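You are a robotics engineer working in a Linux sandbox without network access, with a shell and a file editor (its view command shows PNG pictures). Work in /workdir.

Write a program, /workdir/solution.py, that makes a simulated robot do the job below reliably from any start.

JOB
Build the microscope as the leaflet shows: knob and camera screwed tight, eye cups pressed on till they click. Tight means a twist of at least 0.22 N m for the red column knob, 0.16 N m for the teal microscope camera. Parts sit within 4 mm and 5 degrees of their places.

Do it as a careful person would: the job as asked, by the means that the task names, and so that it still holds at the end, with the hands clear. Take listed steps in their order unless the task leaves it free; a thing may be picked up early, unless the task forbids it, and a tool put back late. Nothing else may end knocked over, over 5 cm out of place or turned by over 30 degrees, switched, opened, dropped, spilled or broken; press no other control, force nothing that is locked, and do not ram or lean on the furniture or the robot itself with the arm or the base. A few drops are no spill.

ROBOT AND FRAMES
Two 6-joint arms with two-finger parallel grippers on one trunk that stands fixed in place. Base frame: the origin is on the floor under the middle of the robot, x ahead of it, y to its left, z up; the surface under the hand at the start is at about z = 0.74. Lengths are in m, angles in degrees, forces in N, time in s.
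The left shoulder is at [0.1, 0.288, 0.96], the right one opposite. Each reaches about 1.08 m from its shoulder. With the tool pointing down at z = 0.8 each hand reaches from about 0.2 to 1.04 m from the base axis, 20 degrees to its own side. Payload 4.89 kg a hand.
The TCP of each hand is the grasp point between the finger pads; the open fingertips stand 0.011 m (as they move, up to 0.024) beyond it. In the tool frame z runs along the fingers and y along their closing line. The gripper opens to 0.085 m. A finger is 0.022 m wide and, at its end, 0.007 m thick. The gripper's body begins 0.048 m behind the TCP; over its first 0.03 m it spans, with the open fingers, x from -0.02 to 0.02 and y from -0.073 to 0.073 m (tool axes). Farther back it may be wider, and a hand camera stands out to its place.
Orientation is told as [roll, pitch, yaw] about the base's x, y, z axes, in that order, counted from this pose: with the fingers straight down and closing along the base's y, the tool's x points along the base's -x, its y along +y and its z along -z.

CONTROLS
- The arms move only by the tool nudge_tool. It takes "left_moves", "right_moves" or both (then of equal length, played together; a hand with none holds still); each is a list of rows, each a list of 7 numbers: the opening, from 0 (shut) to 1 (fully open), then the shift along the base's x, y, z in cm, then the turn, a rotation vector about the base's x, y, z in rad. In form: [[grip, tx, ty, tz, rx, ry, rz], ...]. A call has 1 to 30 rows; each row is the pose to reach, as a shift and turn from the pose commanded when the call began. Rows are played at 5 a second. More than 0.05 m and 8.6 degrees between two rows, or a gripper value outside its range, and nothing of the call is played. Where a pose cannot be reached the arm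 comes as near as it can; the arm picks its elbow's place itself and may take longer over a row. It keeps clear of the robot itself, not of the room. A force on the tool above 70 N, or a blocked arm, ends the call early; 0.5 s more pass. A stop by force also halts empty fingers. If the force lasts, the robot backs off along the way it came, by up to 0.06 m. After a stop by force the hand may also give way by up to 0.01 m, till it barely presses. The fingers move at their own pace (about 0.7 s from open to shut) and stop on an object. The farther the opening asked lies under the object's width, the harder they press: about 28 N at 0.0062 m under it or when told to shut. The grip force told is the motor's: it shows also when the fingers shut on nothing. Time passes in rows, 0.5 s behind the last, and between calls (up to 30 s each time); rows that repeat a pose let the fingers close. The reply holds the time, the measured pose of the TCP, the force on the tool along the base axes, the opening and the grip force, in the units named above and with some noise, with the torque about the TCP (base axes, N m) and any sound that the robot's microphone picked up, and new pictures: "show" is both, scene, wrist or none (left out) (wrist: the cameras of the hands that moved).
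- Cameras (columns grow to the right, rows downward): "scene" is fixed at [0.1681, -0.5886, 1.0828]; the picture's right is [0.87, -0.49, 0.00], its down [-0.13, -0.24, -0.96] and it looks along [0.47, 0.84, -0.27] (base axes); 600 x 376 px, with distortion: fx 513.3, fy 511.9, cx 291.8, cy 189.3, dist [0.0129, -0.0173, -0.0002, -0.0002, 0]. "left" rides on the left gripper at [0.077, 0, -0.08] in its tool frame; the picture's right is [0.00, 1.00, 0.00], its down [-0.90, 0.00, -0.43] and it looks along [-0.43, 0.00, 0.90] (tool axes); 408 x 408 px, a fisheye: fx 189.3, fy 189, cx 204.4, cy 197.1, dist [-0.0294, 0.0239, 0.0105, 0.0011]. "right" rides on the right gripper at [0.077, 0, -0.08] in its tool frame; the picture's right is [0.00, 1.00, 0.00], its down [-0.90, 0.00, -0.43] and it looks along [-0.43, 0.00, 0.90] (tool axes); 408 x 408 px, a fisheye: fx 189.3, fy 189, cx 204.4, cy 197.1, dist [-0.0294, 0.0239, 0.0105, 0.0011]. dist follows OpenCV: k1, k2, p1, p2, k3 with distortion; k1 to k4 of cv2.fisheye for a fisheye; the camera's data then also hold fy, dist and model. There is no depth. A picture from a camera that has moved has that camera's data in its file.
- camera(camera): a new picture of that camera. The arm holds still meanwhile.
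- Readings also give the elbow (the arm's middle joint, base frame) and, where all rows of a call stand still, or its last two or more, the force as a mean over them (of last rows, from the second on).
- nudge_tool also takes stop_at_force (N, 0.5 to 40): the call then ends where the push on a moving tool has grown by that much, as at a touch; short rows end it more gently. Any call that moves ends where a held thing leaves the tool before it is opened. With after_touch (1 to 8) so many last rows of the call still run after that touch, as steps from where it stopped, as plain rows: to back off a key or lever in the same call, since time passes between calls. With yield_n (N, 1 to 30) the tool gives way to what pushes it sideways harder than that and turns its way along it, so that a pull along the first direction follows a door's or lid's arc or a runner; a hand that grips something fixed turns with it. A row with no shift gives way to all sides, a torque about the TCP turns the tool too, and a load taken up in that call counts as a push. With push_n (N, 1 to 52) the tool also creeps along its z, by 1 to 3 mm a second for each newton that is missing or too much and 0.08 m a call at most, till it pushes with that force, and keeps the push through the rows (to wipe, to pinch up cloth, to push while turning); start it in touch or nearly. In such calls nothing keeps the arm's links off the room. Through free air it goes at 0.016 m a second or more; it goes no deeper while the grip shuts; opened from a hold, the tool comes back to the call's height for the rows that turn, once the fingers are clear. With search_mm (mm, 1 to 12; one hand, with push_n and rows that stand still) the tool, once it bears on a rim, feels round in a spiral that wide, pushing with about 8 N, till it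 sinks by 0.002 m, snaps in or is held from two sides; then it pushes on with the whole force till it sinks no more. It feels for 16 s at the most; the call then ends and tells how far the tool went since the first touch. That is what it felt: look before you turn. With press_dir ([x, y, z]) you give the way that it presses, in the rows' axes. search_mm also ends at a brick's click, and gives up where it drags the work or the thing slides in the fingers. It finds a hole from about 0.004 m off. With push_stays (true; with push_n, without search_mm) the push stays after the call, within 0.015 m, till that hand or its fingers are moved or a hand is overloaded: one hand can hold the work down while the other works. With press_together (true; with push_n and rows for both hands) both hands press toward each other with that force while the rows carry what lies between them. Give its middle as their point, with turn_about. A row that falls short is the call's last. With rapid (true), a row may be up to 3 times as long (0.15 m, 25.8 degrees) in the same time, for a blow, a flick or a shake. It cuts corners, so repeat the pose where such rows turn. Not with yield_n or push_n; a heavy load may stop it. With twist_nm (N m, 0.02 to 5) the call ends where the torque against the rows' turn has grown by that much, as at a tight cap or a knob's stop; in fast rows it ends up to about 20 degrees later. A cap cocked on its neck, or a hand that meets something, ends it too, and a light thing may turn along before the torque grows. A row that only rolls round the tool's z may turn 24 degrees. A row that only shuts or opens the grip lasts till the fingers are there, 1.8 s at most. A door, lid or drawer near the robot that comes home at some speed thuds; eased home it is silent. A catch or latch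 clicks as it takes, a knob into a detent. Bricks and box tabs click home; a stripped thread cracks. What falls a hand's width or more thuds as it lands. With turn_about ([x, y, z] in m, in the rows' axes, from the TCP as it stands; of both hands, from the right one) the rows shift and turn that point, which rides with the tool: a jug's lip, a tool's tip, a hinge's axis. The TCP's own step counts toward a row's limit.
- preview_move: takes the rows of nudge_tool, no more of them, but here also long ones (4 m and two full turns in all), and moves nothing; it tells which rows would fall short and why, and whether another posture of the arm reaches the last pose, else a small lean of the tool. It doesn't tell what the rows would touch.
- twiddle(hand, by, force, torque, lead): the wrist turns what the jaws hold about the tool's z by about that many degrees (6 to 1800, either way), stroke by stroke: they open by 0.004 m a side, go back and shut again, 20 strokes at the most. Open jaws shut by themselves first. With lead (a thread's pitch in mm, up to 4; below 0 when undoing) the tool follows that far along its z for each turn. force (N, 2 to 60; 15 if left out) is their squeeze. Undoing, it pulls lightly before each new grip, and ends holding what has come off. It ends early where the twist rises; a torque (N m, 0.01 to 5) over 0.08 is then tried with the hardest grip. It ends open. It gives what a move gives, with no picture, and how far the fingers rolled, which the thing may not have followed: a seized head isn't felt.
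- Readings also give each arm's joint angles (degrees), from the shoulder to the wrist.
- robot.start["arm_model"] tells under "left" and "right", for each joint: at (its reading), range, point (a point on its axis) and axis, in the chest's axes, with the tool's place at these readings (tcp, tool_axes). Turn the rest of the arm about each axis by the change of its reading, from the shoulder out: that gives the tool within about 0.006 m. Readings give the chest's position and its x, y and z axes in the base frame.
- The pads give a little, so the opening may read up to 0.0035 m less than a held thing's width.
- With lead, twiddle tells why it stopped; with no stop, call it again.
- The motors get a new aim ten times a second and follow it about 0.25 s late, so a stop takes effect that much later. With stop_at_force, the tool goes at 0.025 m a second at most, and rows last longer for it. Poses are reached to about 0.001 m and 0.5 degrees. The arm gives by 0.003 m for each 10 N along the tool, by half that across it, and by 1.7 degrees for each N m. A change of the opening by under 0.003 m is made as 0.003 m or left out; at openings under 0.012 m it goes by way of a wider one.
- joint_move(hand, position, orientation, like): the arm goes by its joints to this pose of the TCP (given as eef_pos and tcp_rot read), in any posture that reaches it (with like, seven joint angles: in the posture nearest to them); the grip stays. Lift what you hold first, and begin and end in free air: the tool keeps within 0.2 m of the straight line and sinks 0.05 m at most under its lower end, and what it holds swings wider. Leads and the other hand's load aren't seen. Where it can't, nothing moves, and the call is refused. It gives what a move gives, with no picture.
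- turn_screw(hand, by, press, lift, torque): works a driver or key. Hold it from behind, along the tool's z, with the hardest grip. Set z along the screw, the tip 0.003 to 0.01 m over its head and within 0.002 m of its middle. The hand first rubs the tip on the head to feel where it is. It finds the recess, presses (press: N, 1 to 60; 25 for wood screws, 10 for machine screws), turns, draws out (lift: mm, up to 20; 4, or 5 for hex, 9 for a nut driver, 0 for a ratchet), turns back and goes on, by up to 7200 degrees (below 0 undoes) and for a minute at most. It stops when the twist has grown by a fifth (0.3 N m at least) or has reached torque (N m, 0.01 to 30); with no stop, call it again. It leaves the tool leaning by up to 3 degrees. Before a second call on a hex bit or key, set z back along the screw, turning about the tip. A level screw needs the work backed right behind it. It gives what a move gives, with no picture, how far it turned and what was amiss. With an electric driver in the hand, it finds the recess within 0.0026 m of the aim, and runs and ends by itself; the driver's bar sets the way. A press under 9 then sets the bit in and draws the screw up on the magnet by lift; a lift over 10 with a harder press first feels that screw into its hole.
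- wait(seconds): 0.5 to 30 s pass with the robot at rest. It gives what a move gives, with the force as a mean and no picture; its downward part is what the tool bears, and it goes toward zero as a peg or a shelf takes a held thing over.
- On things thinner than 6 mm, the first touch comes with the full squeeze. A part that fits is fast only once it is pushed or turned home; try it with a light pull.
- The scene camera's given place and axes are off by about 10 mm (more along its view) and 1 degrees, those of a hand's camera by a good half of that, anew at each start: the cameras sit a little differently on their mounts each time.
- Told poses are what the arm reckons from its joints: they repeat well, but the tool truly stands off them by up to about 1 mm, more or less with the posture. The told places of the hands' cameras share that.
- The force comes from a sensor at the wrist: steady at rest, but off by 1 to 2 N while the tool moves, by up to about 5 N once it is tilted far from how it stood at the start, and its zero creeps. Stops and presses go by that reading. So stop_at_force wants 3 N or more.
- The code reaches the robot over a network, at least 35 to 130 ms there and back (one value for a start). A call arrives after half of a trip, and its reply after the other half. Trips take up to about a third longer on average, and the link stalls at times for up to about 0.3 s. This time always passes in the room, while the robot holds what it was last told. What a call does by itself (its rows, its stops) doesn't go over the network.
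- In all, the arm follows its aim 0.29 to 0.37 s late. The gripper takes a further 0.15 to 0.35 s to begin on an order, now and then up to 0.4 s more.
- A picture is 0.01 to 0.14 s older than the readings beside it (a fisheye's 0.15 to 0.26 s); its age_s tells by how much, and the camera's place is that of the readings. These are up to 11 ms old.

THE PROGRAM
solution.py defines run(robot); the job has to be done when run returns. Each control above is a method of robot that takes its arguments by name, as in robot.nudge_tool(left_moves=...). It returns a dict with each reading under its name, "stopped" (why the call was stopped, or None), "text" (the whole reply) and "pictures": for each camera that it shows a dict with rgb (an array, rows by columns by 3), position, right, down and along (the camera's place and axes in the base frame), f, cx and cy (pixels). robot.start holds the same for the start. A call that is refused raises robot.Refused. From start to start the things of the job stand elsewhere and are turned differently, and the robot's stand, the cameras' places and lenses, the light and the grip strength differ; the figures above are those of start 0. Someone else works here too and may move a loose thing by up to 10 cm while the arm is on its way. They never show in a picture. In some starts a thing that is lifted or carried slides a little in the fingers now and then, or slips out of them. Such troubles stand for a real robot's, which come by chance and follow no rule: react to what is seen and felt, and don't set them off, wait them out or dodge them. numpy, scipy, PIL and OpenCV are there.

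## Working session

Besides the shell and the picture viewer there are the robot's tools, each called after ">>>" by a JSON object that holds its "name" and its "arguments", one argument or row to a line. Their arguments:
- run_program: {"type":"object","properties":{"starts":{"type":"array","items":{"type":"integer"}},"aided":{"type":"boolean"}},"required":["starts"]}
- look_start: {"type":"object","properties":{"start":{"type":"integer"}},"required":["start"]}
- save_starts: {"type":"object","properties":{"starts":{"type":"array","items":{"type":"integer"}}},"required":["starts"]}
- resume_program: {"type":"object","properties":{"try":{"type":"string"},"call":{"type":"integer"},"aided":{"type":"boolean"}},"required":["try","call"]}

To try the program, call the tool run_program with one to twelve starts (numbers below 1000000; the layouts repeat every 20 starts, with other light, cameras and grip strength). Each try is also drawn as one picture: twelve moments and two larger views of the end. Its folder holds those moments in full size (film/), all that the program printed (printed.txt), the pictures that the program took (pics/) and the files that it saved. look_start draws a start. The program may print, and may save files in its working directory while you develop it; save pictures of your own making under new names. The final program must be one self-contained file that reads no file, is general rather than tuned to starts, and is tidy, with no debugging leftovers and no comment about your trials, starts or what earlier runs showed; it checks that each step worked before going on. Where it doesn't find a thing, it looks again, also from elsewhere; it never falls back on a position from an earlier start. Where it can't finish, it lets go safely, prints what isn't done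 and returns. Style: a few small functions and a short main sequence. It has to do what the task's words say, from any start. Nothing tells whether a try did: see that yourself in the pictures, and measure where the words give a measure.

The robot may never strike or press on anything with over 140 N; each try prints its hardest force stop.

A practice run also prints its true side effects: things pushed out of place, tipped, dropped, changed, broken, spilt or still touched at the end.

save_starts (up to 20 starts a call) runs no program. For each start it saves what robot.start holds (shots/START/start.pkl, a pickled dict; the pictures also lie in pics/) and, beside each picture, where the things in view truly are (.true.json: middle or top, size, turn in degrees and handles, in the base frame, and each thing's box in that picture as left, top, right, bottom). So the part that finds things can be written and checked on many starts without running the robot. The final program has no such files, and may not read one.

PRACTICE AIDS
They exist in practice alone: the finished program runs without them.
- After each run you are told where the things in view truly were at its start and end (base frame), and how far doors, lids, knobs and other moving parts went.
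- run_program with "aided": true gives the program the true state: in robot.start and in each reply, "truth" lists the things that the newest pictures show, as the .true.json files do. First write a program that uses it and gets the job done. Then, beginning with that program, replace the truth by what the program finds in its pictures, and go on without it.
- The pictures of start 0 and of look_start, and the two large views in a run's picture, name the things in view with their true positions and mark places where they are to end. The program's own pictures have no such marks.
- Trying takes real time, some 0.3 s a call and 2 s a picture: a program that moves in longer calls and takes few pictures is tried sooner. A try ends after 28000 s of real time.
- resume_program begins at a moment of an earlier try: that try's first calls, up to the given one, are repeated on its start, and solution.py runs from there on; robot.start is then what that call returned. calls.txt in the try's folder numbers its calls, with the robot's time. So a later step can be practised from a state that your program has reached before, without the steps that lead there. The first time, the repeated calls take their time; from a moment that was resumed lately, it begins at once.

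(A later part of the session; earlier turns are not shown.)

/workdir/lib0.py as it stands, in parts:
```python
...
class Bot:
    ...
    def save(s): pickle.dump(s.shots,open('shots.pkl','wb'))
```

>>> {"name": "run_program", "arguments": {
  "starts": [802,816,809,812,813]
}}

```text
start 802: the program ran to its end; ended at 1086 s after 444 calls; force stops 0; side effects: none; picture: runs/042_start802/film.png
truly, at the start (base frame, m): microscope base middle [0.719, 0.249, 0.84], turned -95.0 degrees; white heat pad middle [0.859, 0.079, 0.744], turned 35.0 degrees; blue board holder middle [0.624, 0.533, 0.746], turned 49.0 degrees; beige jaw middle [0.723, 0.561, 0.752], turned -178.0 degrees; beige jaw middle [0.617, 0.638, 0.752], turned -178.0 degrees; long spacer middle [0.578, 0.406, 0.76], turned 53.0 degrees; ring light middle [0.844, 0.564, 0.754], turned 179.0 degrees; focus arm middle [0.738, 0.408, 0.765], turned -87.0 degrees; short spacer middle [0.589, 0.112, 0.751], turned -134.0 degrees; zoom body middle [0.582, 0.024, 0.782], turned 173.0 degrees; binocular head middle [0.947, -0.124, 0.77], turned 41.0 degrees; eyepiece middle [0.683, -0.045, 0.764], turned -142.0 degrees; eyepiece middle [0.557, -0.121, 0.764], turned -119.0 degrees; camera adapter middle [0.761, 0.047, 0.761], turned 1.0 degrees; red column knob middle [0.83, -0.148, 0.748], turned -158.0 degrees; rubber eye cup middle [0.542, 0.18, 0.747], turned 119.0 degrees
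truly, at the end (base frame, m): microscope base middle [0.719, 0.249, 0.84], turned -95.0 degrees; white heat pad middle [0.683, 0.251, 0.762], turned 85.0 degrees; blue board holder middle [0.684, 0.252, 0.772], turned 85.0 degrees; beige jaw middle [0.681, 0.224, 0.778], turned 85.0 degrees; beige jaw middle [0.686, 0.28, 0.778], turned 85.0 degrees; long spacer middle [0.793, 0.242, 0.808], turned -5.0 degrees; ring light middle [0.73, 0.248, 0.842], turned -95.0 degrees; focus arm middle [0.734, 0.248, 0.881], turned -95.0 degrees; short spacer middle [0.794, 0.242, 0.917], turned 175.0 degrees; zoom body middle [0.684, 0.252, 0.883], turned -95.0 degrees; binocular head middle [0.678, 0.253, 0.945], turned -95.0 degrees; eyepiece middle [0.645, 0.224, 0.972], turned -115.0 degrees; eyepiece middle [0.651, 0.286, 0.972], turned -95.0 degrees; red column knob middle [0.793, 0.242, 0.936], turned 157.0 degrees; rubber eye cup middle [0.633, 0.226, 0.993], turned 125.0 degrees; rubber eye cup middle [0.638, 0.287, 0.993], turned -54.0 degrees
board holder: the board holder is gone from the hand
The microscope is built.

start 816: the program ran to its end; ended at 1181 s after 488 calls; force stops 0; side effects: none; picture: runs/042_start816/film.png
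truly, at the start (base frame, m): microscope base middle [0.757, 0.297, 0.84], turned -95.0 degrees; white heat pad middle [0.922, 0.1, 0.744], turned -93.0 degrees; blue board holder middle [0.647, 0.473, 0.746], turned -22.0 degrees; beige jaw middle [0.741, 0.666, 0.752], turned -54.0 degrees; beige jaw middle [0.615, 0.613, 0.752], turned -92.0 degrees; long spacer middle [0.936, 0.286, 0.76], turned -95.0 degrees; ring light middle [0.778, 0.592, 0.754], turned -87.0 degrees; focus arm middle [0.83, 0.46, 0.765], turned -101.0 degrees; short spacer middle [0.799, -0.07, 0.751], turned -21.0 degrees; zoom body middle [0.761, 0.133, 0.782], turned 124.0 degrees; binocular head middle [0.913, -0.064, 0.77], turned -155.0 degrees; eyepiece middle [0.858, 0.081, 0.764], turned 32.0 degrees; eyepiece middle [0.63, 0.055, 0.764], turned -20.0 degrees; camera adapter middle [0.643, 0.148, 0.761], turned 72.0 degrees; red column knob middle [0.58, 0.112, 0.748], turned 161.0 degrees; rubber eye cup middle [0.556, -0.023, 0.747], turned -126.0 degrees
truly, at the end (base frame, m): microscope base middle [0.757, 0.297, 0.84], turned -95.0 degrees; white heat pad middle [0.723, 0.3, 0.762], turned -95.0 degrees; blue board holder middle [0.722, 0.3, 0.772], turned 85.0 degrees; beige jaw middle [0.719, 0.272, 0.778], turned -95.0 degrees; long spacer middle [0.832, 0.291, 0.808], turned -5.0 degrees; ring light middle [0.769, 0.296, 0.842], turned -95.0 degrees; focus arm middle [0.773, 0.296, 0.881], turned -95.0 degrees; short spacer middle [0.833, 0.291, 0.917], turned -5.0 degrees; zoom body middle [0.723, 0.3, 0.883], turned -95.0 degrees; binocular head middle [0.717, 0.3, 0.945], turned -95.0 degrees; eyepiece middle [0.684, 0.272, 0.972], turned 46.0 degrees; eyepiece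 middle [0.689, 0.334, 0.972], turned 1.0 degrees; camera adapter middle [0.742, 0.298, 0.969], turned -17.0 degrees; red column knob middle [0.832, 0.291, 0.936], turned 40.0 degrees; rubber eye cup middle [0.672, 0.273, 0.993], turned -102.0 degrees; rubber eye cup middle [0.677, 0.335, 0.993], turned -176.0 degrees
long spacer: the long spacer is gone from the hand
ring light: the ring light has shifted in the hand
head: the head is gone from the hand
eyepiece: the eyepiece is gone from the hand
camera: the camera is gone from the hand
The microscope is built.

start 809: the program ran to its end; ended at 919 s after 393 calls; force stops 0; side effects: none; picture: runs/042_start809/film.png
truly, at the start (base frame, m): microscope base middle [0.575, 0.242, 0.84], turned -90.0 degrees; white heat pad middle [0.499, 0.022, 0.744], turned -82.0 degrees; blue board holder middle [0.498, 0.448, 0.746], turned 2.0 degrees; beige jaw middle [0.4, 0.588, 0.752], turned -106.0 degrees; beige jaw middle [0.448, 0.514, 0.752], turned -91.0 degrees; long spacer middle [0.396, 0.1, 0.76], turned 127.0 degrees; ring light middle [0.705, 0.56, 0.754], turned -5.0 degrees; focus arm middle [0.677, 0.411, 0.765], turned -97.0 degrees; short spacer middle [0.655, 0.045, 0.751], turned 86.0 degrees; zoom body middle [0.739, 0.167, 0.782], turned 85.0 degrees; binocular head middle [0.724, -0.047, 0.77], turned -167.0 degrees; eyepiece middle [0.573, -0.174, 0.764], turned 178.0 degrees; eyepiece middle [0.458, -0.141, 0.764], turned -23.0 degrees; camera adapter middle [0.405, 0.028, 0.761], turned -72.0 degrees; red column knob middle [0.389, -0.066, 0.748], turned 33.0 degrees; rubber eye cup middle [0.57, 0.093, 0.747], turned -76.0 degrees
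truly, at the end (base frame, m): microscope base middle [0.575, 0.242, 0.84], turned -90.0 degrees; white heat pad middle [0.54, 0.243, 0.762], turned -90.0 degrees; blue board holder middle [0.54, 0.243, 0.772], turned -90.0 degrees; beige jaw middle [0.541, 0.27, 0.778], turned -90.0 degrees; beige jaw middle [0.541, 0.215, 0.778], turned -91.0 degrees; long spacer middle [0.65, 0.242, 0.808], turned -90.0 degrees; ring light middle [0.587, 0.243, 0.841], turned -90.0 degrees; focus arm middle [0.59, 0.242, 0.88], turned -90.0 degrees; short spacer middle [0.65, 0.242, 0.917], turned 90.0 degrees; zoom body middle [0.54, 0.242, 0.882], turned 89.0 degrees; binocular head middle [0.533, 0.242, 0.944], turned -91.0 degrees; eyepiece middle [0.503, 0.274, 0.97], turned -132.0 degrees; eyepiece middle [0.502, 0.212, 0.97], turned 6.0 degrees; camera adapter middle [0.557, 0.242, 0.968], turned 126.0 degrees; red column knob middle [0.65, 0.242, 0.936], turned 31.0 degrees; rubber eye cup middle [0.49, 0.274, 0.992], turned -65.0 degrees
The microscope is built.

start 812: the program ran to its end; ended at 1079 s after 449 calls; force stops 0; side effects: none; picture: runs/042_start812/film.png
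truly, at the start (base frame, m): microscope base middle [0.794, -0.388, 0.84], turned 45.0 degrees; white heat pad middle [0.686, -0.568, 0.744], turned 41.0 degrees; blue board holder middle [0.754, -0.159, 0.746], turned -169.0 degrees; beige jaw middle [0.816, -0.062, 0.752], turned -131.0 degrees; beige jaw middle [0.901, -0.013, 0.752], turned 137.0 degrees; long spacer middle [0.496, -0.526, 0.76], turned 153.0 degrees; ring light middle [1.037, -0.193, 0.754], turned 78.0 degrees; focus arm middle [0.887, -0.252, 0.765], turned -135.0 degrees; short spacer middle [0.397, -0.475, 0.751], turned 43.0 degrees; zoom body middle [0.608, -0.53, 0.782], turned -141.0 degrees; binocular head middle [0.647, -0.735, 0.77], turned 166.0 degrees; eyepiece middle [0.67, -0.219, 0.764], turned 82.0 degrees; eyepiece middle [0.579, -0.369, 0.764], turned 15.0 degrees; camera adapter middle [0.504, -0.439, 0.761], turned -122.0 degrees; red column knob middle [0.618, -0.257, 0.748], turned 97.0 degrees; rubber eye cup middle [0.457, -0.592, 0.747], turned 0.0 degrees
truly, at the end (base frame, m): microscope base middle [0.794, -0.388, 0.84], turned 45.0 degrees; white heat pad middle [0.819, -0.413, 0.762], turned 45.0 degrees; blue board holder middle [0.819, -0.413, 0.772], turned -135.0 degrees; beige jaw middle [0.839, -0.394, 0.778], turned -136.0 degrees; beige jaw middle [0.799, -0.433, 0.778], turned -136.0 degrees; long spacer middle [0.741, -0.335, 0.808], turned -135.0 degrees; ring light middle [0.786, -0.38, 0.841], turned 45.0 degrees; focus arm middle [0.784, -0.377, 0.88], turned 45.0 degrees; short spacer middle [0.741, -0.335, 0.917], turned 44.0 degrees; zoom body middle [0.819, -0.413, 0.882], turned 44.0 degrees; binocular head middle [0.824, -0.419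, 0.944], turned 44.0 degrees; eyepiece middle [0.868, -0.419, 0.97], turned 63.0 degrees; eyepiece middle [0.824, -0.462, 0.97], turned 25.0 degrees; camera adapter middle [0.807, -0.401, 0.968], turned -166.0 degrees; red column knob middle [0.741, -0.335, 0.936], turned 51.0 degrees; rubber eye cup middle [0.877, -0.428, 0.991], turned -123.0 degrees
long spacer: something is not as it was
eyepiece: the eyepiece is gone from the hand
The microscope is built.

start 813: the program ran to its end; ended at 1130 s after 457 calls; force stops 0; side effects: none; picture: runs/042_start813/film.png
truly, at the start (base frame, m): microscope base middle [0.449, 0.257, 0.84], turned 93.0 degrees; white heat pad middle [0.534, 0.064, 0.744], turned -7.0 degrees; blue board holder middle [0.307, 0.429, 0.746], turned 69.0 degrees; beige jaw middle [0.281, 0.583, 0.752], turned 63.0 degrees; beige jaw middle [0.379, 0.544, 0.752], turned 23.0 degrees; long spacer middle [0.276, 0.197, 0.76], turned 108.0 degrees; ring light middle [0.505, 0.567, 0.754], turned -176.0 degrees; focus arm middle [0.48, 0.405, 0.765], turned -88.0 degrees; short spacer middle [0.244, -0.044, 0.751], turned 58.0 degrees; zoom body middle [0.32, 0.017, 0.782], turned -86.0 degrees; binocular head middle [0.612, -0.072, 0.77], turned 24.0 degrees; eyepiece middle [0.345, 0.093, 0.764], turned 38.0 degrees; eyepiece middle [0.516, -0.038, 0.764], turned -72.0 degrees; camera adapter middle [0.46, -0.174, 0.761], turned 24.0 degrees; red column knob middle [0.319, -0.19, 0.748], turned 92.0 degrees; rubber eye cup middle [0.219, 0.101, 0.747], turned 87.0 degrees
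truly, at the end (base frame, m): microscope base middle [0.449, 0.257, 0.84], turned 93.0 degrees; white heat pad middle [0.484, 0.259, 0.762], turned -87.0 degrees; blue board holder middle [0.484, 0.259, 0.772], turned -87.0 degrees; beige jaw middle [0.486, 0.232, 0.778], turned 93.0 degrees; long spacer middle [0.374, 0.252, 0.808], turned -177.0 degrees; ring light middle [0.437, 0.256, 0.842], turned 93.0 degrees; focus arm middle [0.434, 0.257, 0.881], turned 94.0 degrees; short spacer middle [0.374, 0.253, 0.917], turned -176.0 degrees; zoom body middle [0.484, 0.26, 0.883], turned -86.0 degrees; binocular head middle [0.491, 0.26, 0.945], turned 93.0 degrees; eyepiece middle [0.52, 0.293, 0.971], turned 74.0 degrees; eyepiece middle [0.523, 0.231, 0.971], turned -43.0 degrees; red column knob middle [0.374, 0.253, 0.936], turned 74.0 degrees; rubber eye cup middle [0.536, 0.232, 0.993], turned 117.0 degrees; rubber eye cup middle [0.532, 0.294, 0.993], turned 20.0 degrees; teal microscope camera middle [0.467, 0.259, 1.004], turned -87.0 degrees
long spacer: the left arm has no free way
The microscope is built.
```

```bash
cd /workdir; cmp solution.py final_042.py && echo same; ls runs | tail -20; ls runs/042_start802 runs/042_start802/film; wc solution.py
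```

```text
same
039_start610
039_start614
039_start615
039_start617
040_start617
041_start700
041_start702
041_start706
041_start707
041_start711
041_start714
041_start716
041_start717
041_start718
041_start719
042_start802
042_start809
042_start812
042_start813
042_start816
runs/042_start802:
calls.txt
film
film.png
pics
printed.txt
solution.py

runs/042_start802/film:
00_0s.png
01_27s.png
02_84s.png
03_142s.png
04_197s.png
05_263s.png
06_328s.png
07_411s.png
08_518s.png
09_715s.png
10_886s.png
11_1086s.png
 1702 11008 84828 solution.py
```

```bash
cd /workdir; python - <<'E'
from PIL import Image, ImageDraw
import glob
runs=['042_start802','042_start809','042_start812','042_start813','042_start816','041_start707','041_start711','041_start718','041_start719']
ims=[]
for r in runs:
    f=sorted(glob.glob(f'runs/{r}/film/*.png'))[-1]
    im=Image.open(f).convert('RGB'); print(r,f,im.size)
    ImageDraw.Draw(im).text((5,5),r,fill=(255,0,0))
    ims.append(im)
w,h=ims[0].size
S=Image.new('RGB',(3*w,3*h))
for i,im in enumerate(ims): S.paste(im.resize((w,h)),((i%3)*w,(i//3)*h))
S.save('ends_sheet.png'); print(S.size)
print(Image.open('runs/042_start802/film.png').size)
E
```

```text
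042_start802 runs/042_start802/film/11_1086s.png (640, 400)
042_start809 runs/042_start809/film/11_919s.png (640, 400)
042_start812 runs/042_start812/film/11_1079s.png (640, 400)
042_start813 runs/042_start813/film/11_1130s.png (640, 400)
042_start816 runs/042_start816/film/11_1181s.png (640, 400)
041_start707 runs/041_start707/film/11_1055s.png (640, 400)
041_start711 runs/041_start711/film/11_999s.png (640, 400)
041_start718 runs/041_start718/film/11_1007s.png (640, 400)
041_start719 runs/041_start719/film/11_1282s.png (640, 400)
(1920, 1200)
(1280, 1000)
```

View /workdir/ends_sheet.png

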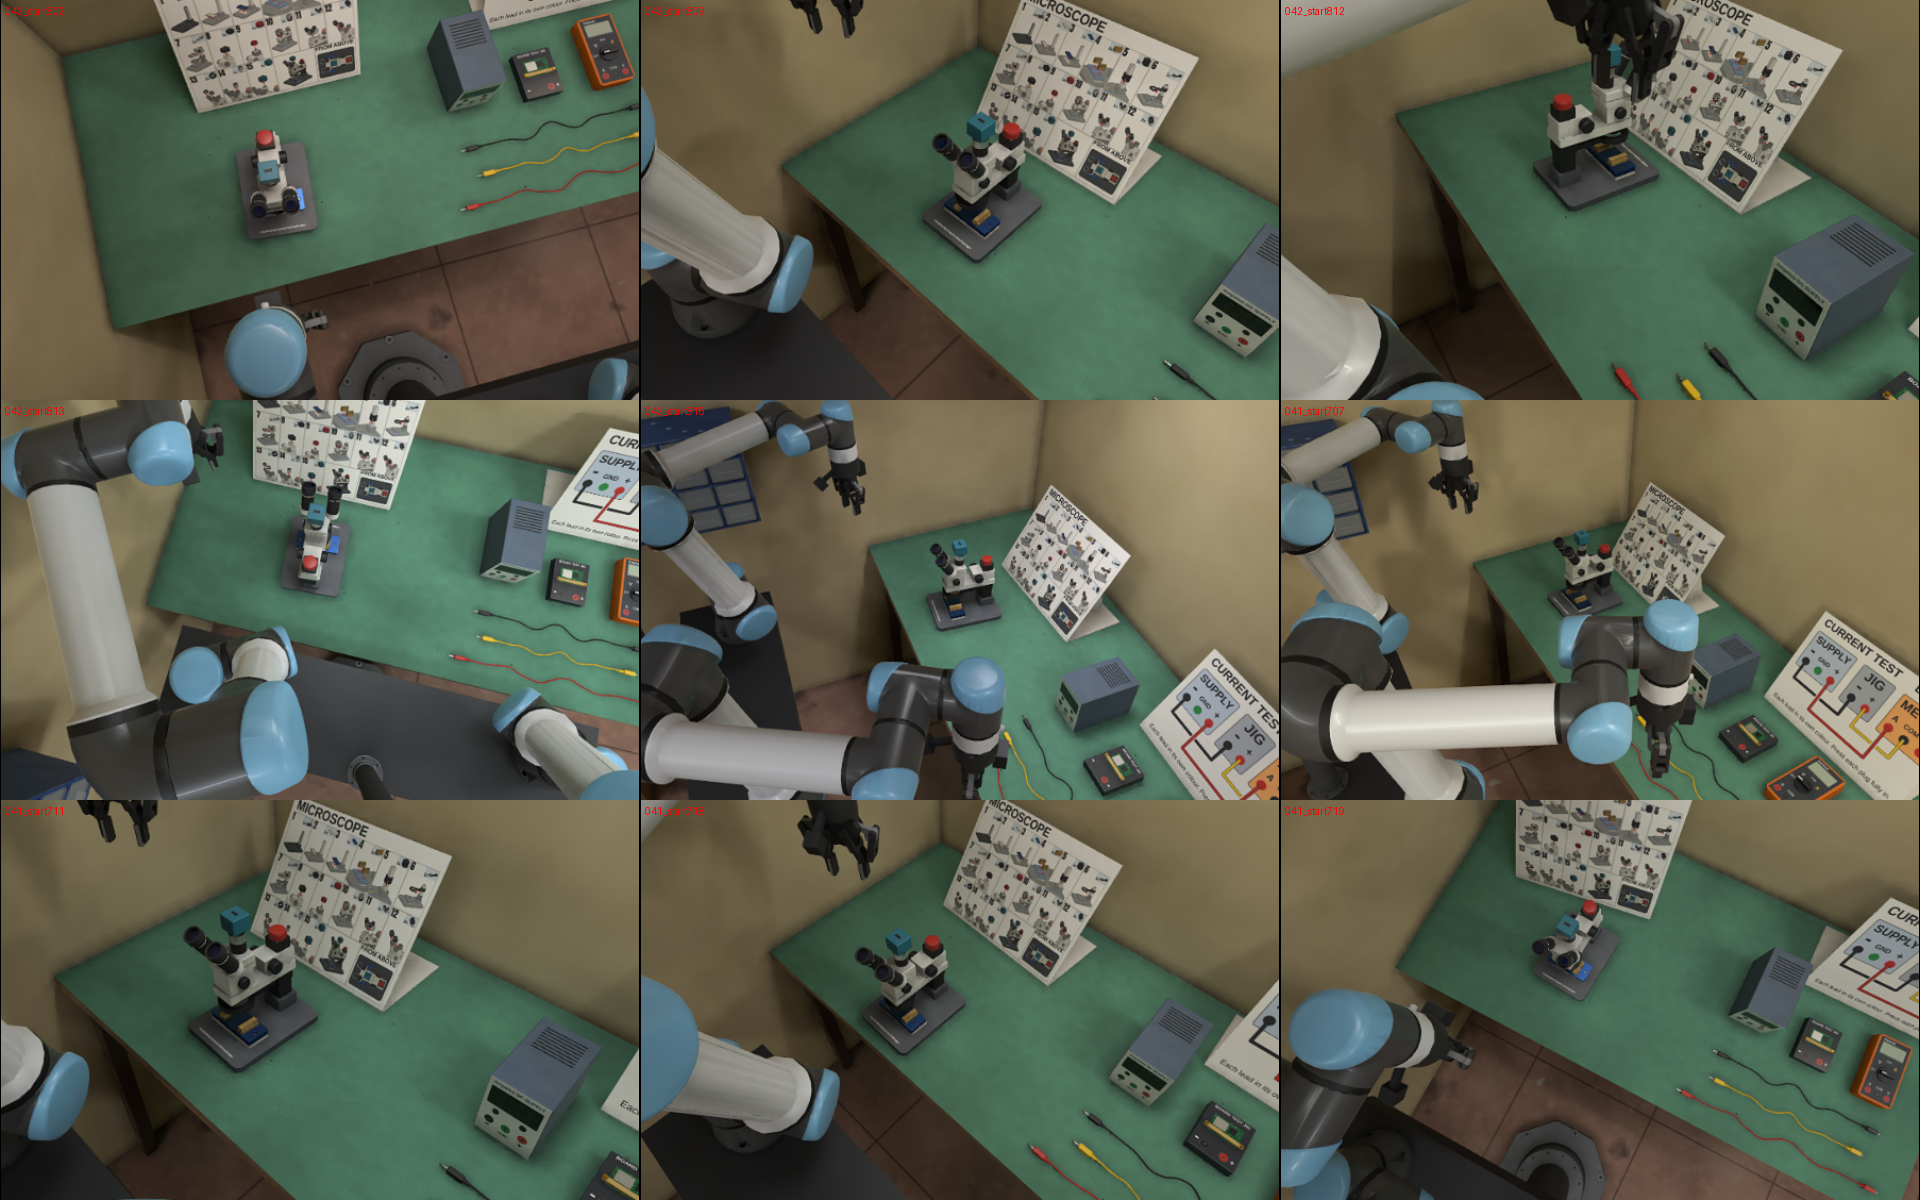

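View /workdir/runs/042_start816/film.png

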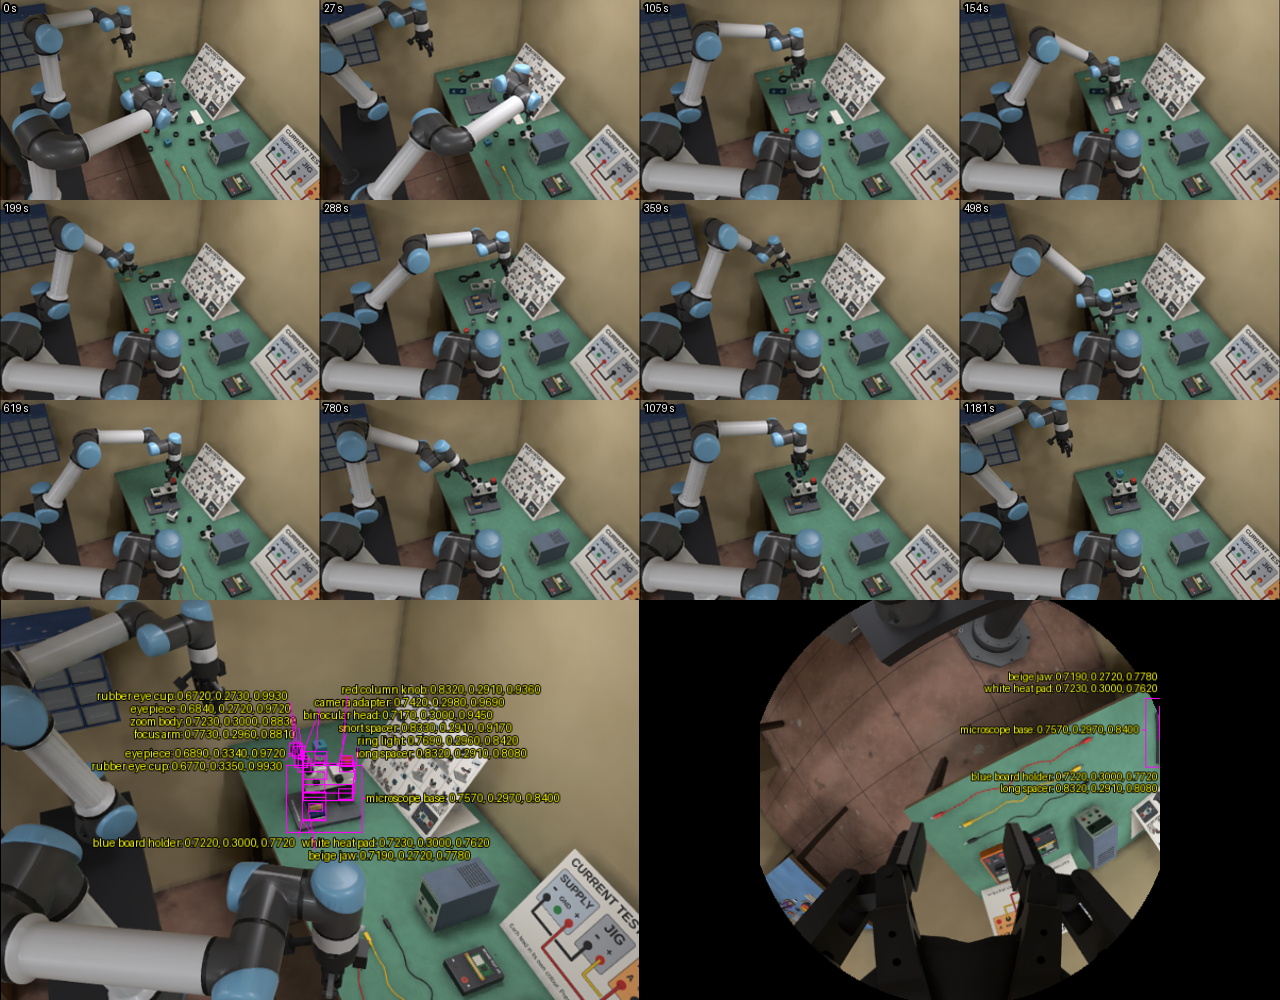

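```bash
cd /workdir; tail -8 runs/042_start812/calls.txt | cut -c1-220; echo; tail -15 runs/042_start812/printed.txt | cut -c1-220; ls runs/042_start812/film; ls runs/042_start812/pics | tail -6; for s in 802 809 813 816; do tail -1 runs/042_start$s/calls.txt | cut -c1-120; done
```

```text
442 1065.0 s nudge_tool
443 1067.3 s nudge_tool
444 1067.4 s camera
445 1071.5 s nudge_tool
446 1073.5 s nudge_tool
447 1075.4 s nudge_tool
448 1075.5 s camera
449 1078.8 s nudge_tool

long spacer: something is not as it was
eyepiece: the eyepiece is gone from the hand
The microscope is built.
00_0s.png
01_27s.png
02_101s.png
03_149s.png
04_192s.png
05_241s.png
06_359s.png
07_450s.png
08_561s.png
09_698s.png
10_958s.png
11_1079s.png
444_right.json
444_right.png
492_right.json
492_right.png
496_right.json
496_right.png
444 1086.2 s nudge_tool
393 919.3 s nudge_tool
457 1129.5 s nudge_tool
488 1180.7 s nudge_tool
```

View /workdir/runs/042_start812/film.png

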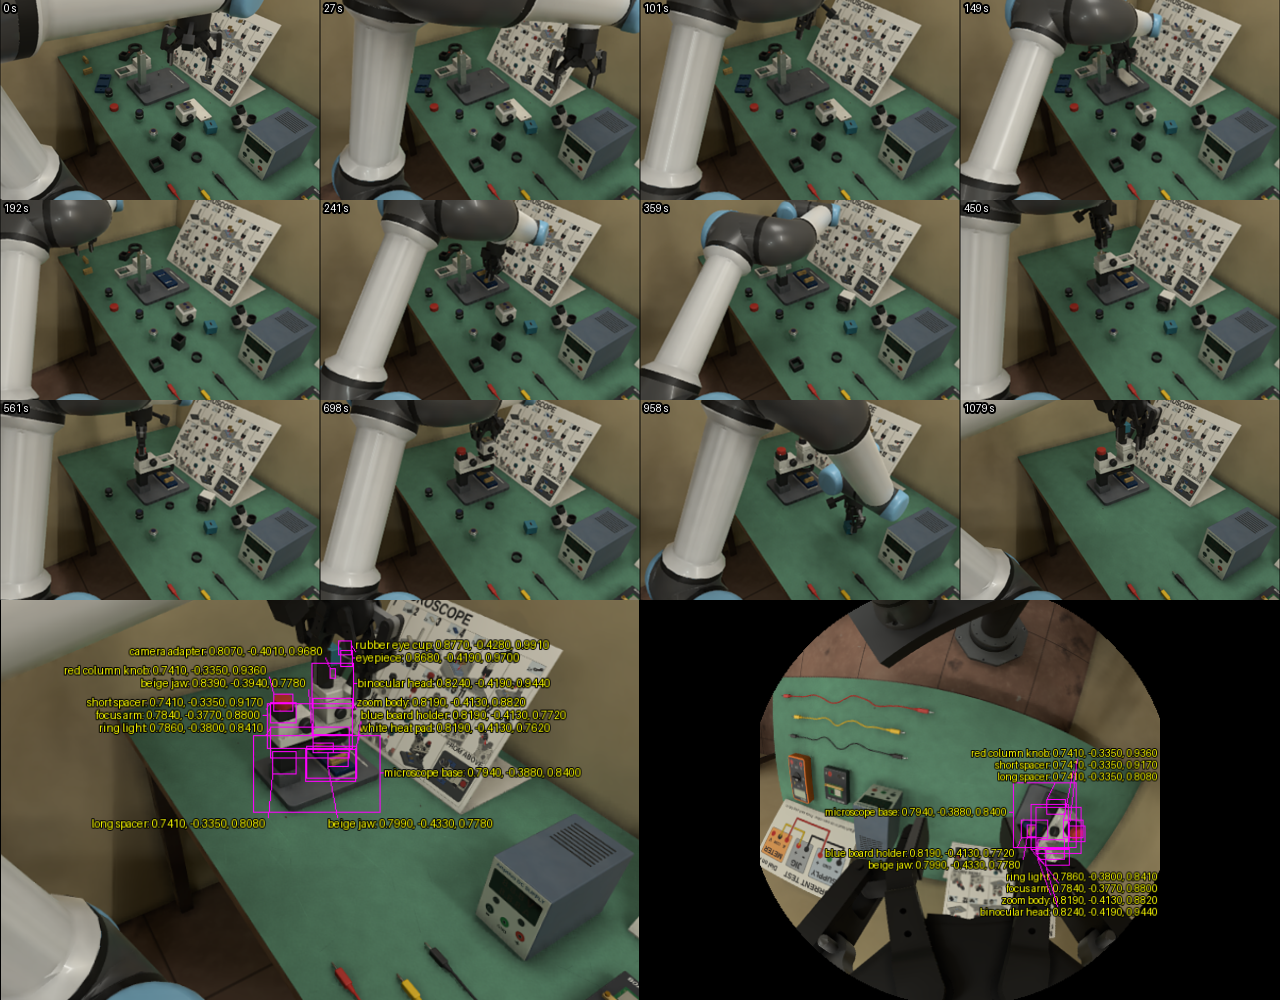

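```bash
cd /workdir; cat runs/042_start812/pics/496_right.json | cut -c1-700; echo; grep -n "def run" -A48 solution.py | tail -52
```

```text
{"position": [0.7543, -0.3464, 1.1941], "right": [0.717, 0.6971, -0.001], "down": [0.6267, -0.6439, 0.4389], "along": [0.3052, -0.3154, -0.8985], "f": 189.3, "cx": 204.4, "cy": 197.1, "fy": 189.0, "dist": [-0.0294, 0.0239, 0.0105, 0.0011], "model": "fisheye", "age_s": 0.184}

1692:def run(robot):
1693-    world = World(robot)
1694-    try:
1695-        survey(world)
1696-        for step in STEPS:
1697-            build(world, step)
1698-        print("The microscope is built.")
1699-    except (Defeat, Trouble, robot.Refused) as reason:
1700-        undone = STEPS[max(0, len(world.built) - 1):]
1701-        print(f"Stopped, as {reason}. Not fitted:", ", ".join(step.part for step in undone))
1702-    clear_off(world)
```

View /workdir/runs/042_start812/pics/496_right.png

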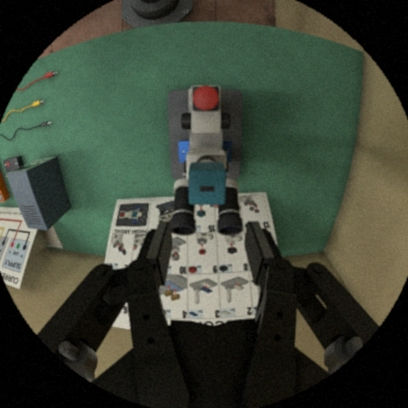

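>>> {"name": "run_program", "arguments": {
  "starts": [801,803,805]
}}

```text
start 801: the program ran to its end; ended at 937 s after 409 calls; force stops 0; side effects: none; picture: runs/043_start801/film.png
truly, at the start (base frame, m): microscope base middle [0.653, 0.303, 0.84], turned -85.0 degrees; white heat pad middle [0.76, 0.15, 0.744], turned -164.0 degrees; blue board holder middle [0.501, 0.55, 0.746], turned -159.0 degrees; beige jaw middle [0.469, 0.654, 0.752], turned -5.0 degrees; beige jaw middle [0.497, 0.395, 0.752], turned -90.0 degrees; long spacer middle [0.482, 0.331, 0.76], turned 155.0 degrees; ring light middle [0.652, 0.626, 0.754], turned 7.0 degrees; focus arm middle [0.695, 0.48, 0.765], turned -88.0 degrees; short spacer middle [0.49, -0.063, 0.751], turned 22.0 degrees; zoom body middle [0.629, 0.132, 0.782], turned -117.0 degrees; binocular head middle [0.704, 0.006, 0.77], turned -33.0 degrees; eyepiece middle [0.781, -0.113, 0.764], turned -41.0 degrees; eyepiece middle [0.669, -0.129, 0.764], turned -107.0 degrees; camera adapter middle [0.54, 0.164, 0.761], turned 47.0 degrees; red column knob middle [0.543, 0.061, 0.748], turned -75.0 degrees; rubber eye cup middle [0.589, -0.123, 0.747], turned -129.0 degrees
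truly, at the end (base frame, m): microscope base middle [0.653, 0.303, 0.84], turned -85.0 degrees; white heat pad middle [0.618, 0.3, 0.762], turned 95.0 degrees; blue board holder middle [0.618, 0.301, 0.772], turned 95.0 degrees; beige jaw middle [0.62, 0.272, 0.778], turned -85.0 degrees; ring light middle [0.665, 0.304, 0.841], turned -85.0 degrees; focus arm middle [0.668, 0.304, 0.88], turned -85.0 degrees; short spacer middle [0.728, 0.309, 0.917], turned 95.0 degrees; zoom body middle [0.618, 0.3, 0.882], turned 95.0 degrees; binocular head middle [0.612, 0.299, 0.944], turned -85.0 degrees; eyepiece middle [0.579, 0.328, 0.97], turned 28.0 degrees; eyepiece middle [0.584, 0.266, 0.97], turned -112.0 degrees; red column knob middle [0.728, 0.309, 0.936], turned -87.0 degrees; rubber eye cup middle [0.566, 0.327, 0.992], turned -97.0 degrees; rubber eye cup middle [0.571, 0.265, 0.992], turned -153.0 degrees; teal microscope camera middle [0.635, 0.301, 1.003], turned 95.0 degrees
The microscope is built.

start 803: the program ran to its end; ended at 1033 s after 427 calls; force stops 0; side effects: none; picture: runs/043_start803/film.png
truly, at the start (base frame, m): microscope base middle [0.647, 0.293, 0.84], turned -85.0 degrees; white heat pad middle [0.609, 0.113, 0.744], turned 4.0 degrees; blue board holder middle [0.464, 0.219, 0.746], turned 96.0 degrees; beige jaw middle [0.577, 0.507, 0.752], turned 107.0 degrees; beige jaw middle [0.505, 0.573, 0.752], turned -154.0 degrees; long spacer middle [0.479, 0.066, 0.76], turned 12.0 degrees; ring light middle [0.669, 0.614, 0.754], turned -69.0 degrees; focus arm middle [0.731, 0.473, 0.765], turned -85.0 degrees; short spacer middle [0.565, -0.07, 0.751], turned -142.0 degrees; zoom body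 middle [0.471, 0.421, 0.782], turned 14.0 degrees; binocular head middle [0.881, -0.058, 0.77], turned -179.0 degrees; eyepiece middle [0.757, 0.124, 0.764], turned -159.0 degrees; eyepiece middle [0.759, -0.021, 0.764], turned -67.0 degrees; camera adapter middle [0.797, 0.037, 0.761], turned 131.0 degrees; red column knob middle [0.537, -0.143, 0.748], turned -97.0 degrees; rubber eye cup middle [0.461, -0.068, 0.747], turned 85.0 degrees
truly, at the end (base frame, m): microscope base middle [0.647, 0.293, 0.84], turned -85.0 degrees; white heat pad middle [0.613, 0.291, 0.762], turned -85.0 degrees; blue board holder middle [0.612, 0.291, 0.772], turned 95.0 degrees; beige jaw middle [0.615, 0.262, 0.778], turned 95.0 degrees; ring light middle [0.659, 0.294, 0.842], turned -85.0 degrees; focus arm middle [0.662, 0.294, 0.881], turned -85.0 degrees; short spacer middle [0.722, 0.3, 0.917], turned -85.0 degrees; zoom body middle [0.613, 0.291, 0.883], turned -85.0 degrees; binocular head middle [0.607, 0.29, 0.945], turned -85.0 degrees; eyepiece middle [0.579, 0.257, 0.972], turned -154.0 degrees; eyepiece middle [0.574, 0.318, 0.972], turned -37.0 degrees; red column knob middle [0.722, 0.3, 0.936], turned -93.0 degrees; rubber eye cup middle [0.561, 0.317, 0.993], turned 133.0 degrees; rubber eye cup middle [0.567, 0.256, 0.993], turned 124.0 degrees; teal microscope camera middle [0.631, 0.292, 1.004], turned 94.0 degrees
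focus arm: the hand did not get hold of the focus arm
The microscope is built.

start 805: the program ran to its end; ended at 945 s after 413 calls; force stops 0; side effects: none; picture: runs/043_start805/film.png
truly, at the start (base frame, m): microscope base middle [0.563, 0.285, 0.84], turned -93.0 degrees; white heat pad middle [0.745, 0.279, 0.744], turned -74.0 degrees; blue board holder middle [0.489, 0.468, 0.746], turned -94.0 degrees; beige jaw middle [0.428, 0.556, 0.752], turned -91.0 degrees; beige jaw middle [0.503, 0.657, 0.752], turned -64.0 degrees; long spacer middle [0.399, 0.465, 0.76], turned -14.0 degrees; ring light middle [0.645, 0.621, 0.754], turned 121.0 degrees; focus arm middle [0.667, 0.476, 0.765], turned -97.0 degrees; short spacer middle [0.506, -0.021, 0.751], turned 78.0 degrees; zoom body middle [0.552, 0.132, 0.782], turned -79.0 degrees; binocular head middle [0.835, -0.02, 0.77], turned -51.0 degrees; eyepiece middle [0.459, 0.114, 0.764], turned -91.0 degrees; eyepiece middle [0.679, 0.155, 0.764], turned -92.0 degrees; camera adapter middle [0.744, 0.379, 0.761], turned -168.0 degrees; red column knob middle [0.4, 0.071, 0.748], turned -12.0 degrees; rubber eye cup middle [0.466, 0.054, 0.747], turned -163.0 degrees
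truly, at the end (base frame, m): microscope base middle [0.564, 0.285, 0.84], turned -93.0 degrees; white heat pad middle [0.528, 0.286, 0.762], turned 87.0 degrees; blue board holder middle [0.528, 0.286, 0.772], turned -93.0 degrees; beige jaw middle [0.527, 0.258, 0.778], turned -93.0 degrees; ring light middle [0.575, 0.284, 0.842], turned -93.0 degrees; focus arm middle [0.579, 0.284, 0.881], turned -93.0 degrees; short spacer middle [0.639, 0.281, 0.917], turned 87.0 degrees; zoom body middle [0.529, 0.287, 0.883], turned 87.0 degrees; binocular head middle [0.523, 0.287, 0.945], turned -93.0 degrees; eyepiece middle [0.494, 0.32, 0.972], turned -67.0 degrees; eyepiece middle [0.491, 0.258, 0.972], turned -82.0 degrees; red column knob middle [0.638, 0.281, 0.936], turned -76.0 degrees; rubber eye cup middle [0.482, 0.32, 0.994], turned -119.0 degrees; rubber eye cup middle [0.479, 0.259, 0.994], turned -145.0 degrees; teal microscope camera middle [0.548, 0.286, 1.005], turned 87.0 degrees
The microscope is built.
```

```bash
cd /workdir; cmp solution.py runs/043_start801/solution.py && echo same; python - <<'E'
from PIL import Image, ImageDraw
import glob
runs=['043_start801','043_start803','043_start805']
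S=Image.new('RGB',(1920,400+408))
for i,r in enumerate(runs):
    im=Image.open(sorted(glob.glob(f'runs/{r}/film/*.png'))[-1]).convert('RGB')
    ImageDraw.Draw(im).text((5,5),r,fill=(255,0,0)); S.paste(im,(i*640,0))
    p=[f for f in sorted(glob.glob(f'runs/{r}/pics/*.png')) if 'scene' not in f][-1]
    S.paste(Image.open(p).convert('RGB'),(i*640+116,400))
S.save('ends_sheet2.png')
E
for r in runs/042_start* runs/043_start* runs/041_start707 runs/041_start711 runs/041_start718 runs/041_start719 runs/041_start702; do echo "== $r"; cut -c1-160 $r/printed.txt | tail -9; done
```

```text
same
== runs/042_start802
board holder: the board holder is gone from the hand
The microscope is built.
== runs/042_start809
The microscope is built.
== runs/042_start812
long spacer: something is not as it was
eyepiece: the eyepiece is gone from the hand
The microscope is built.
== runs/042_start813
long spacer: the left arm has no free way
The microscope is built.
== runs/042_start816
long spacer: the long spacer is gone from the hand
ring light: the ring light has shifted in the hand
head: the head is gone from the hand
eyepiece: the eyepiece is gone from the hand
camera: the camera is gone from the hand
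The microscope is built.
== runs/043_start801
The microscope is built.
== runs/043_start803
focus arm: the hand did not get hold of the focus arm
The microscope is built.
== runs/043_start805
The microscope is built.
== runs/041_start707
The microscope is built.
== runs/041_start711
The microscope is built.
== runs/041_start718
The microscope is built.
== runs/041_start719
jaw: the jaw slipped out of the hand
eye cup: the eye cup slipped out of the hand
The microscope is built.
== runs/041_start702
jaw: the jaw slipped out of the hand
Stopped, as the jaw is out of reach. Not fitted: jaw, long spacer, ring light, focus arm, short spacer, knob, zoom body, head, eyepiece, eyepiece, eye cup, eye 
```

View /workdir/ends_sheet2.png

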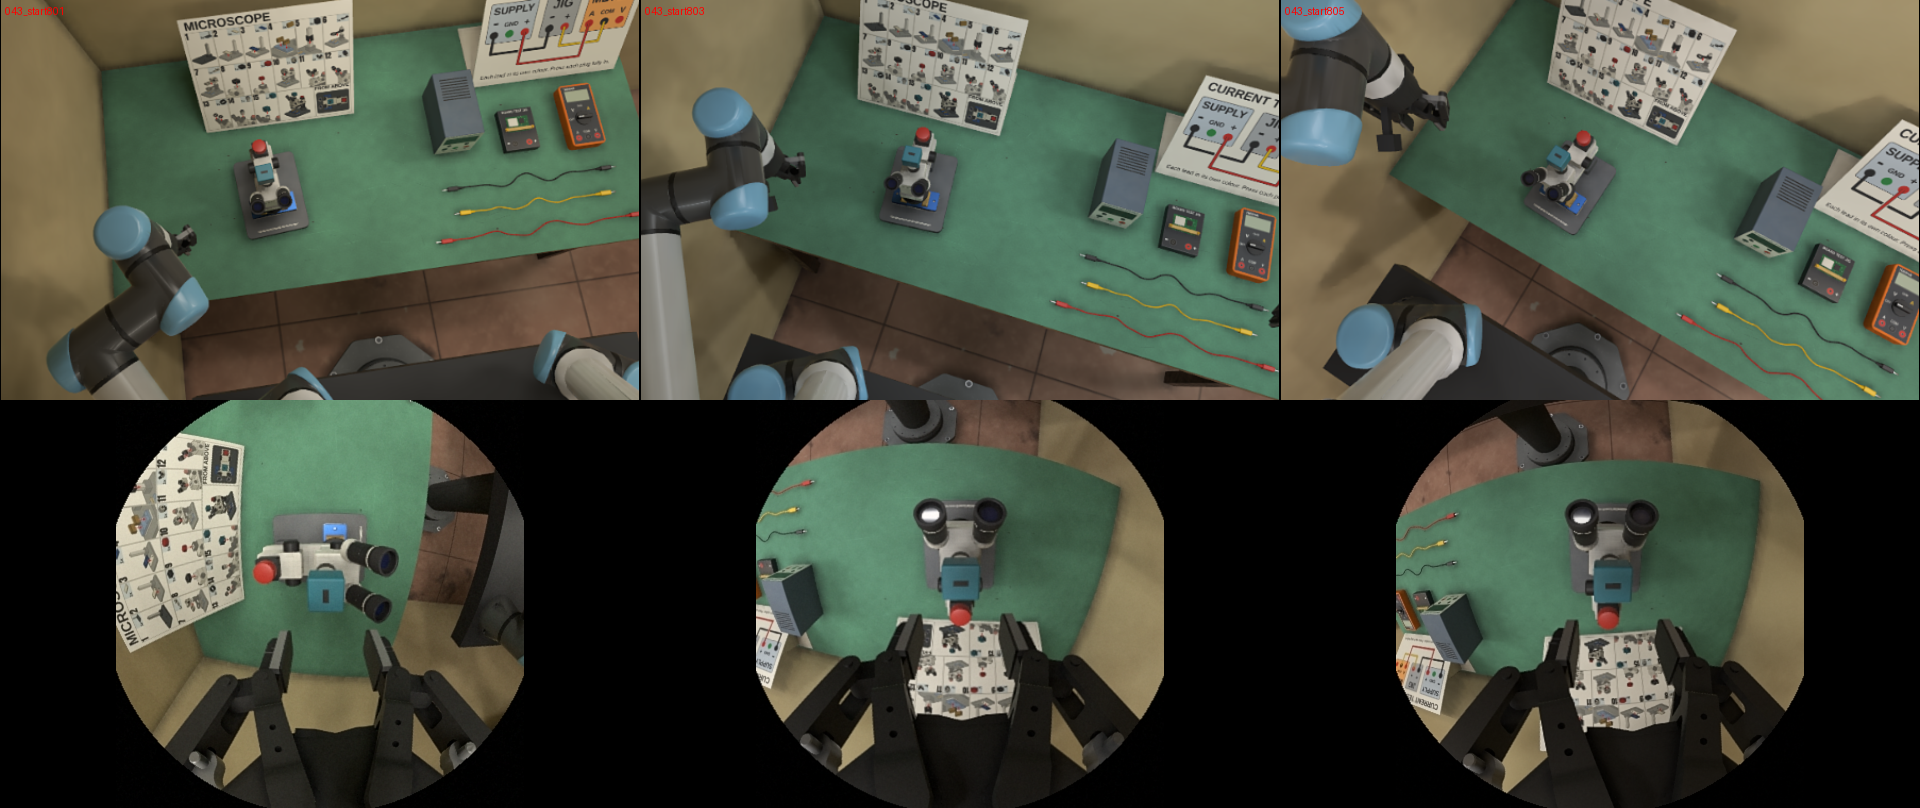

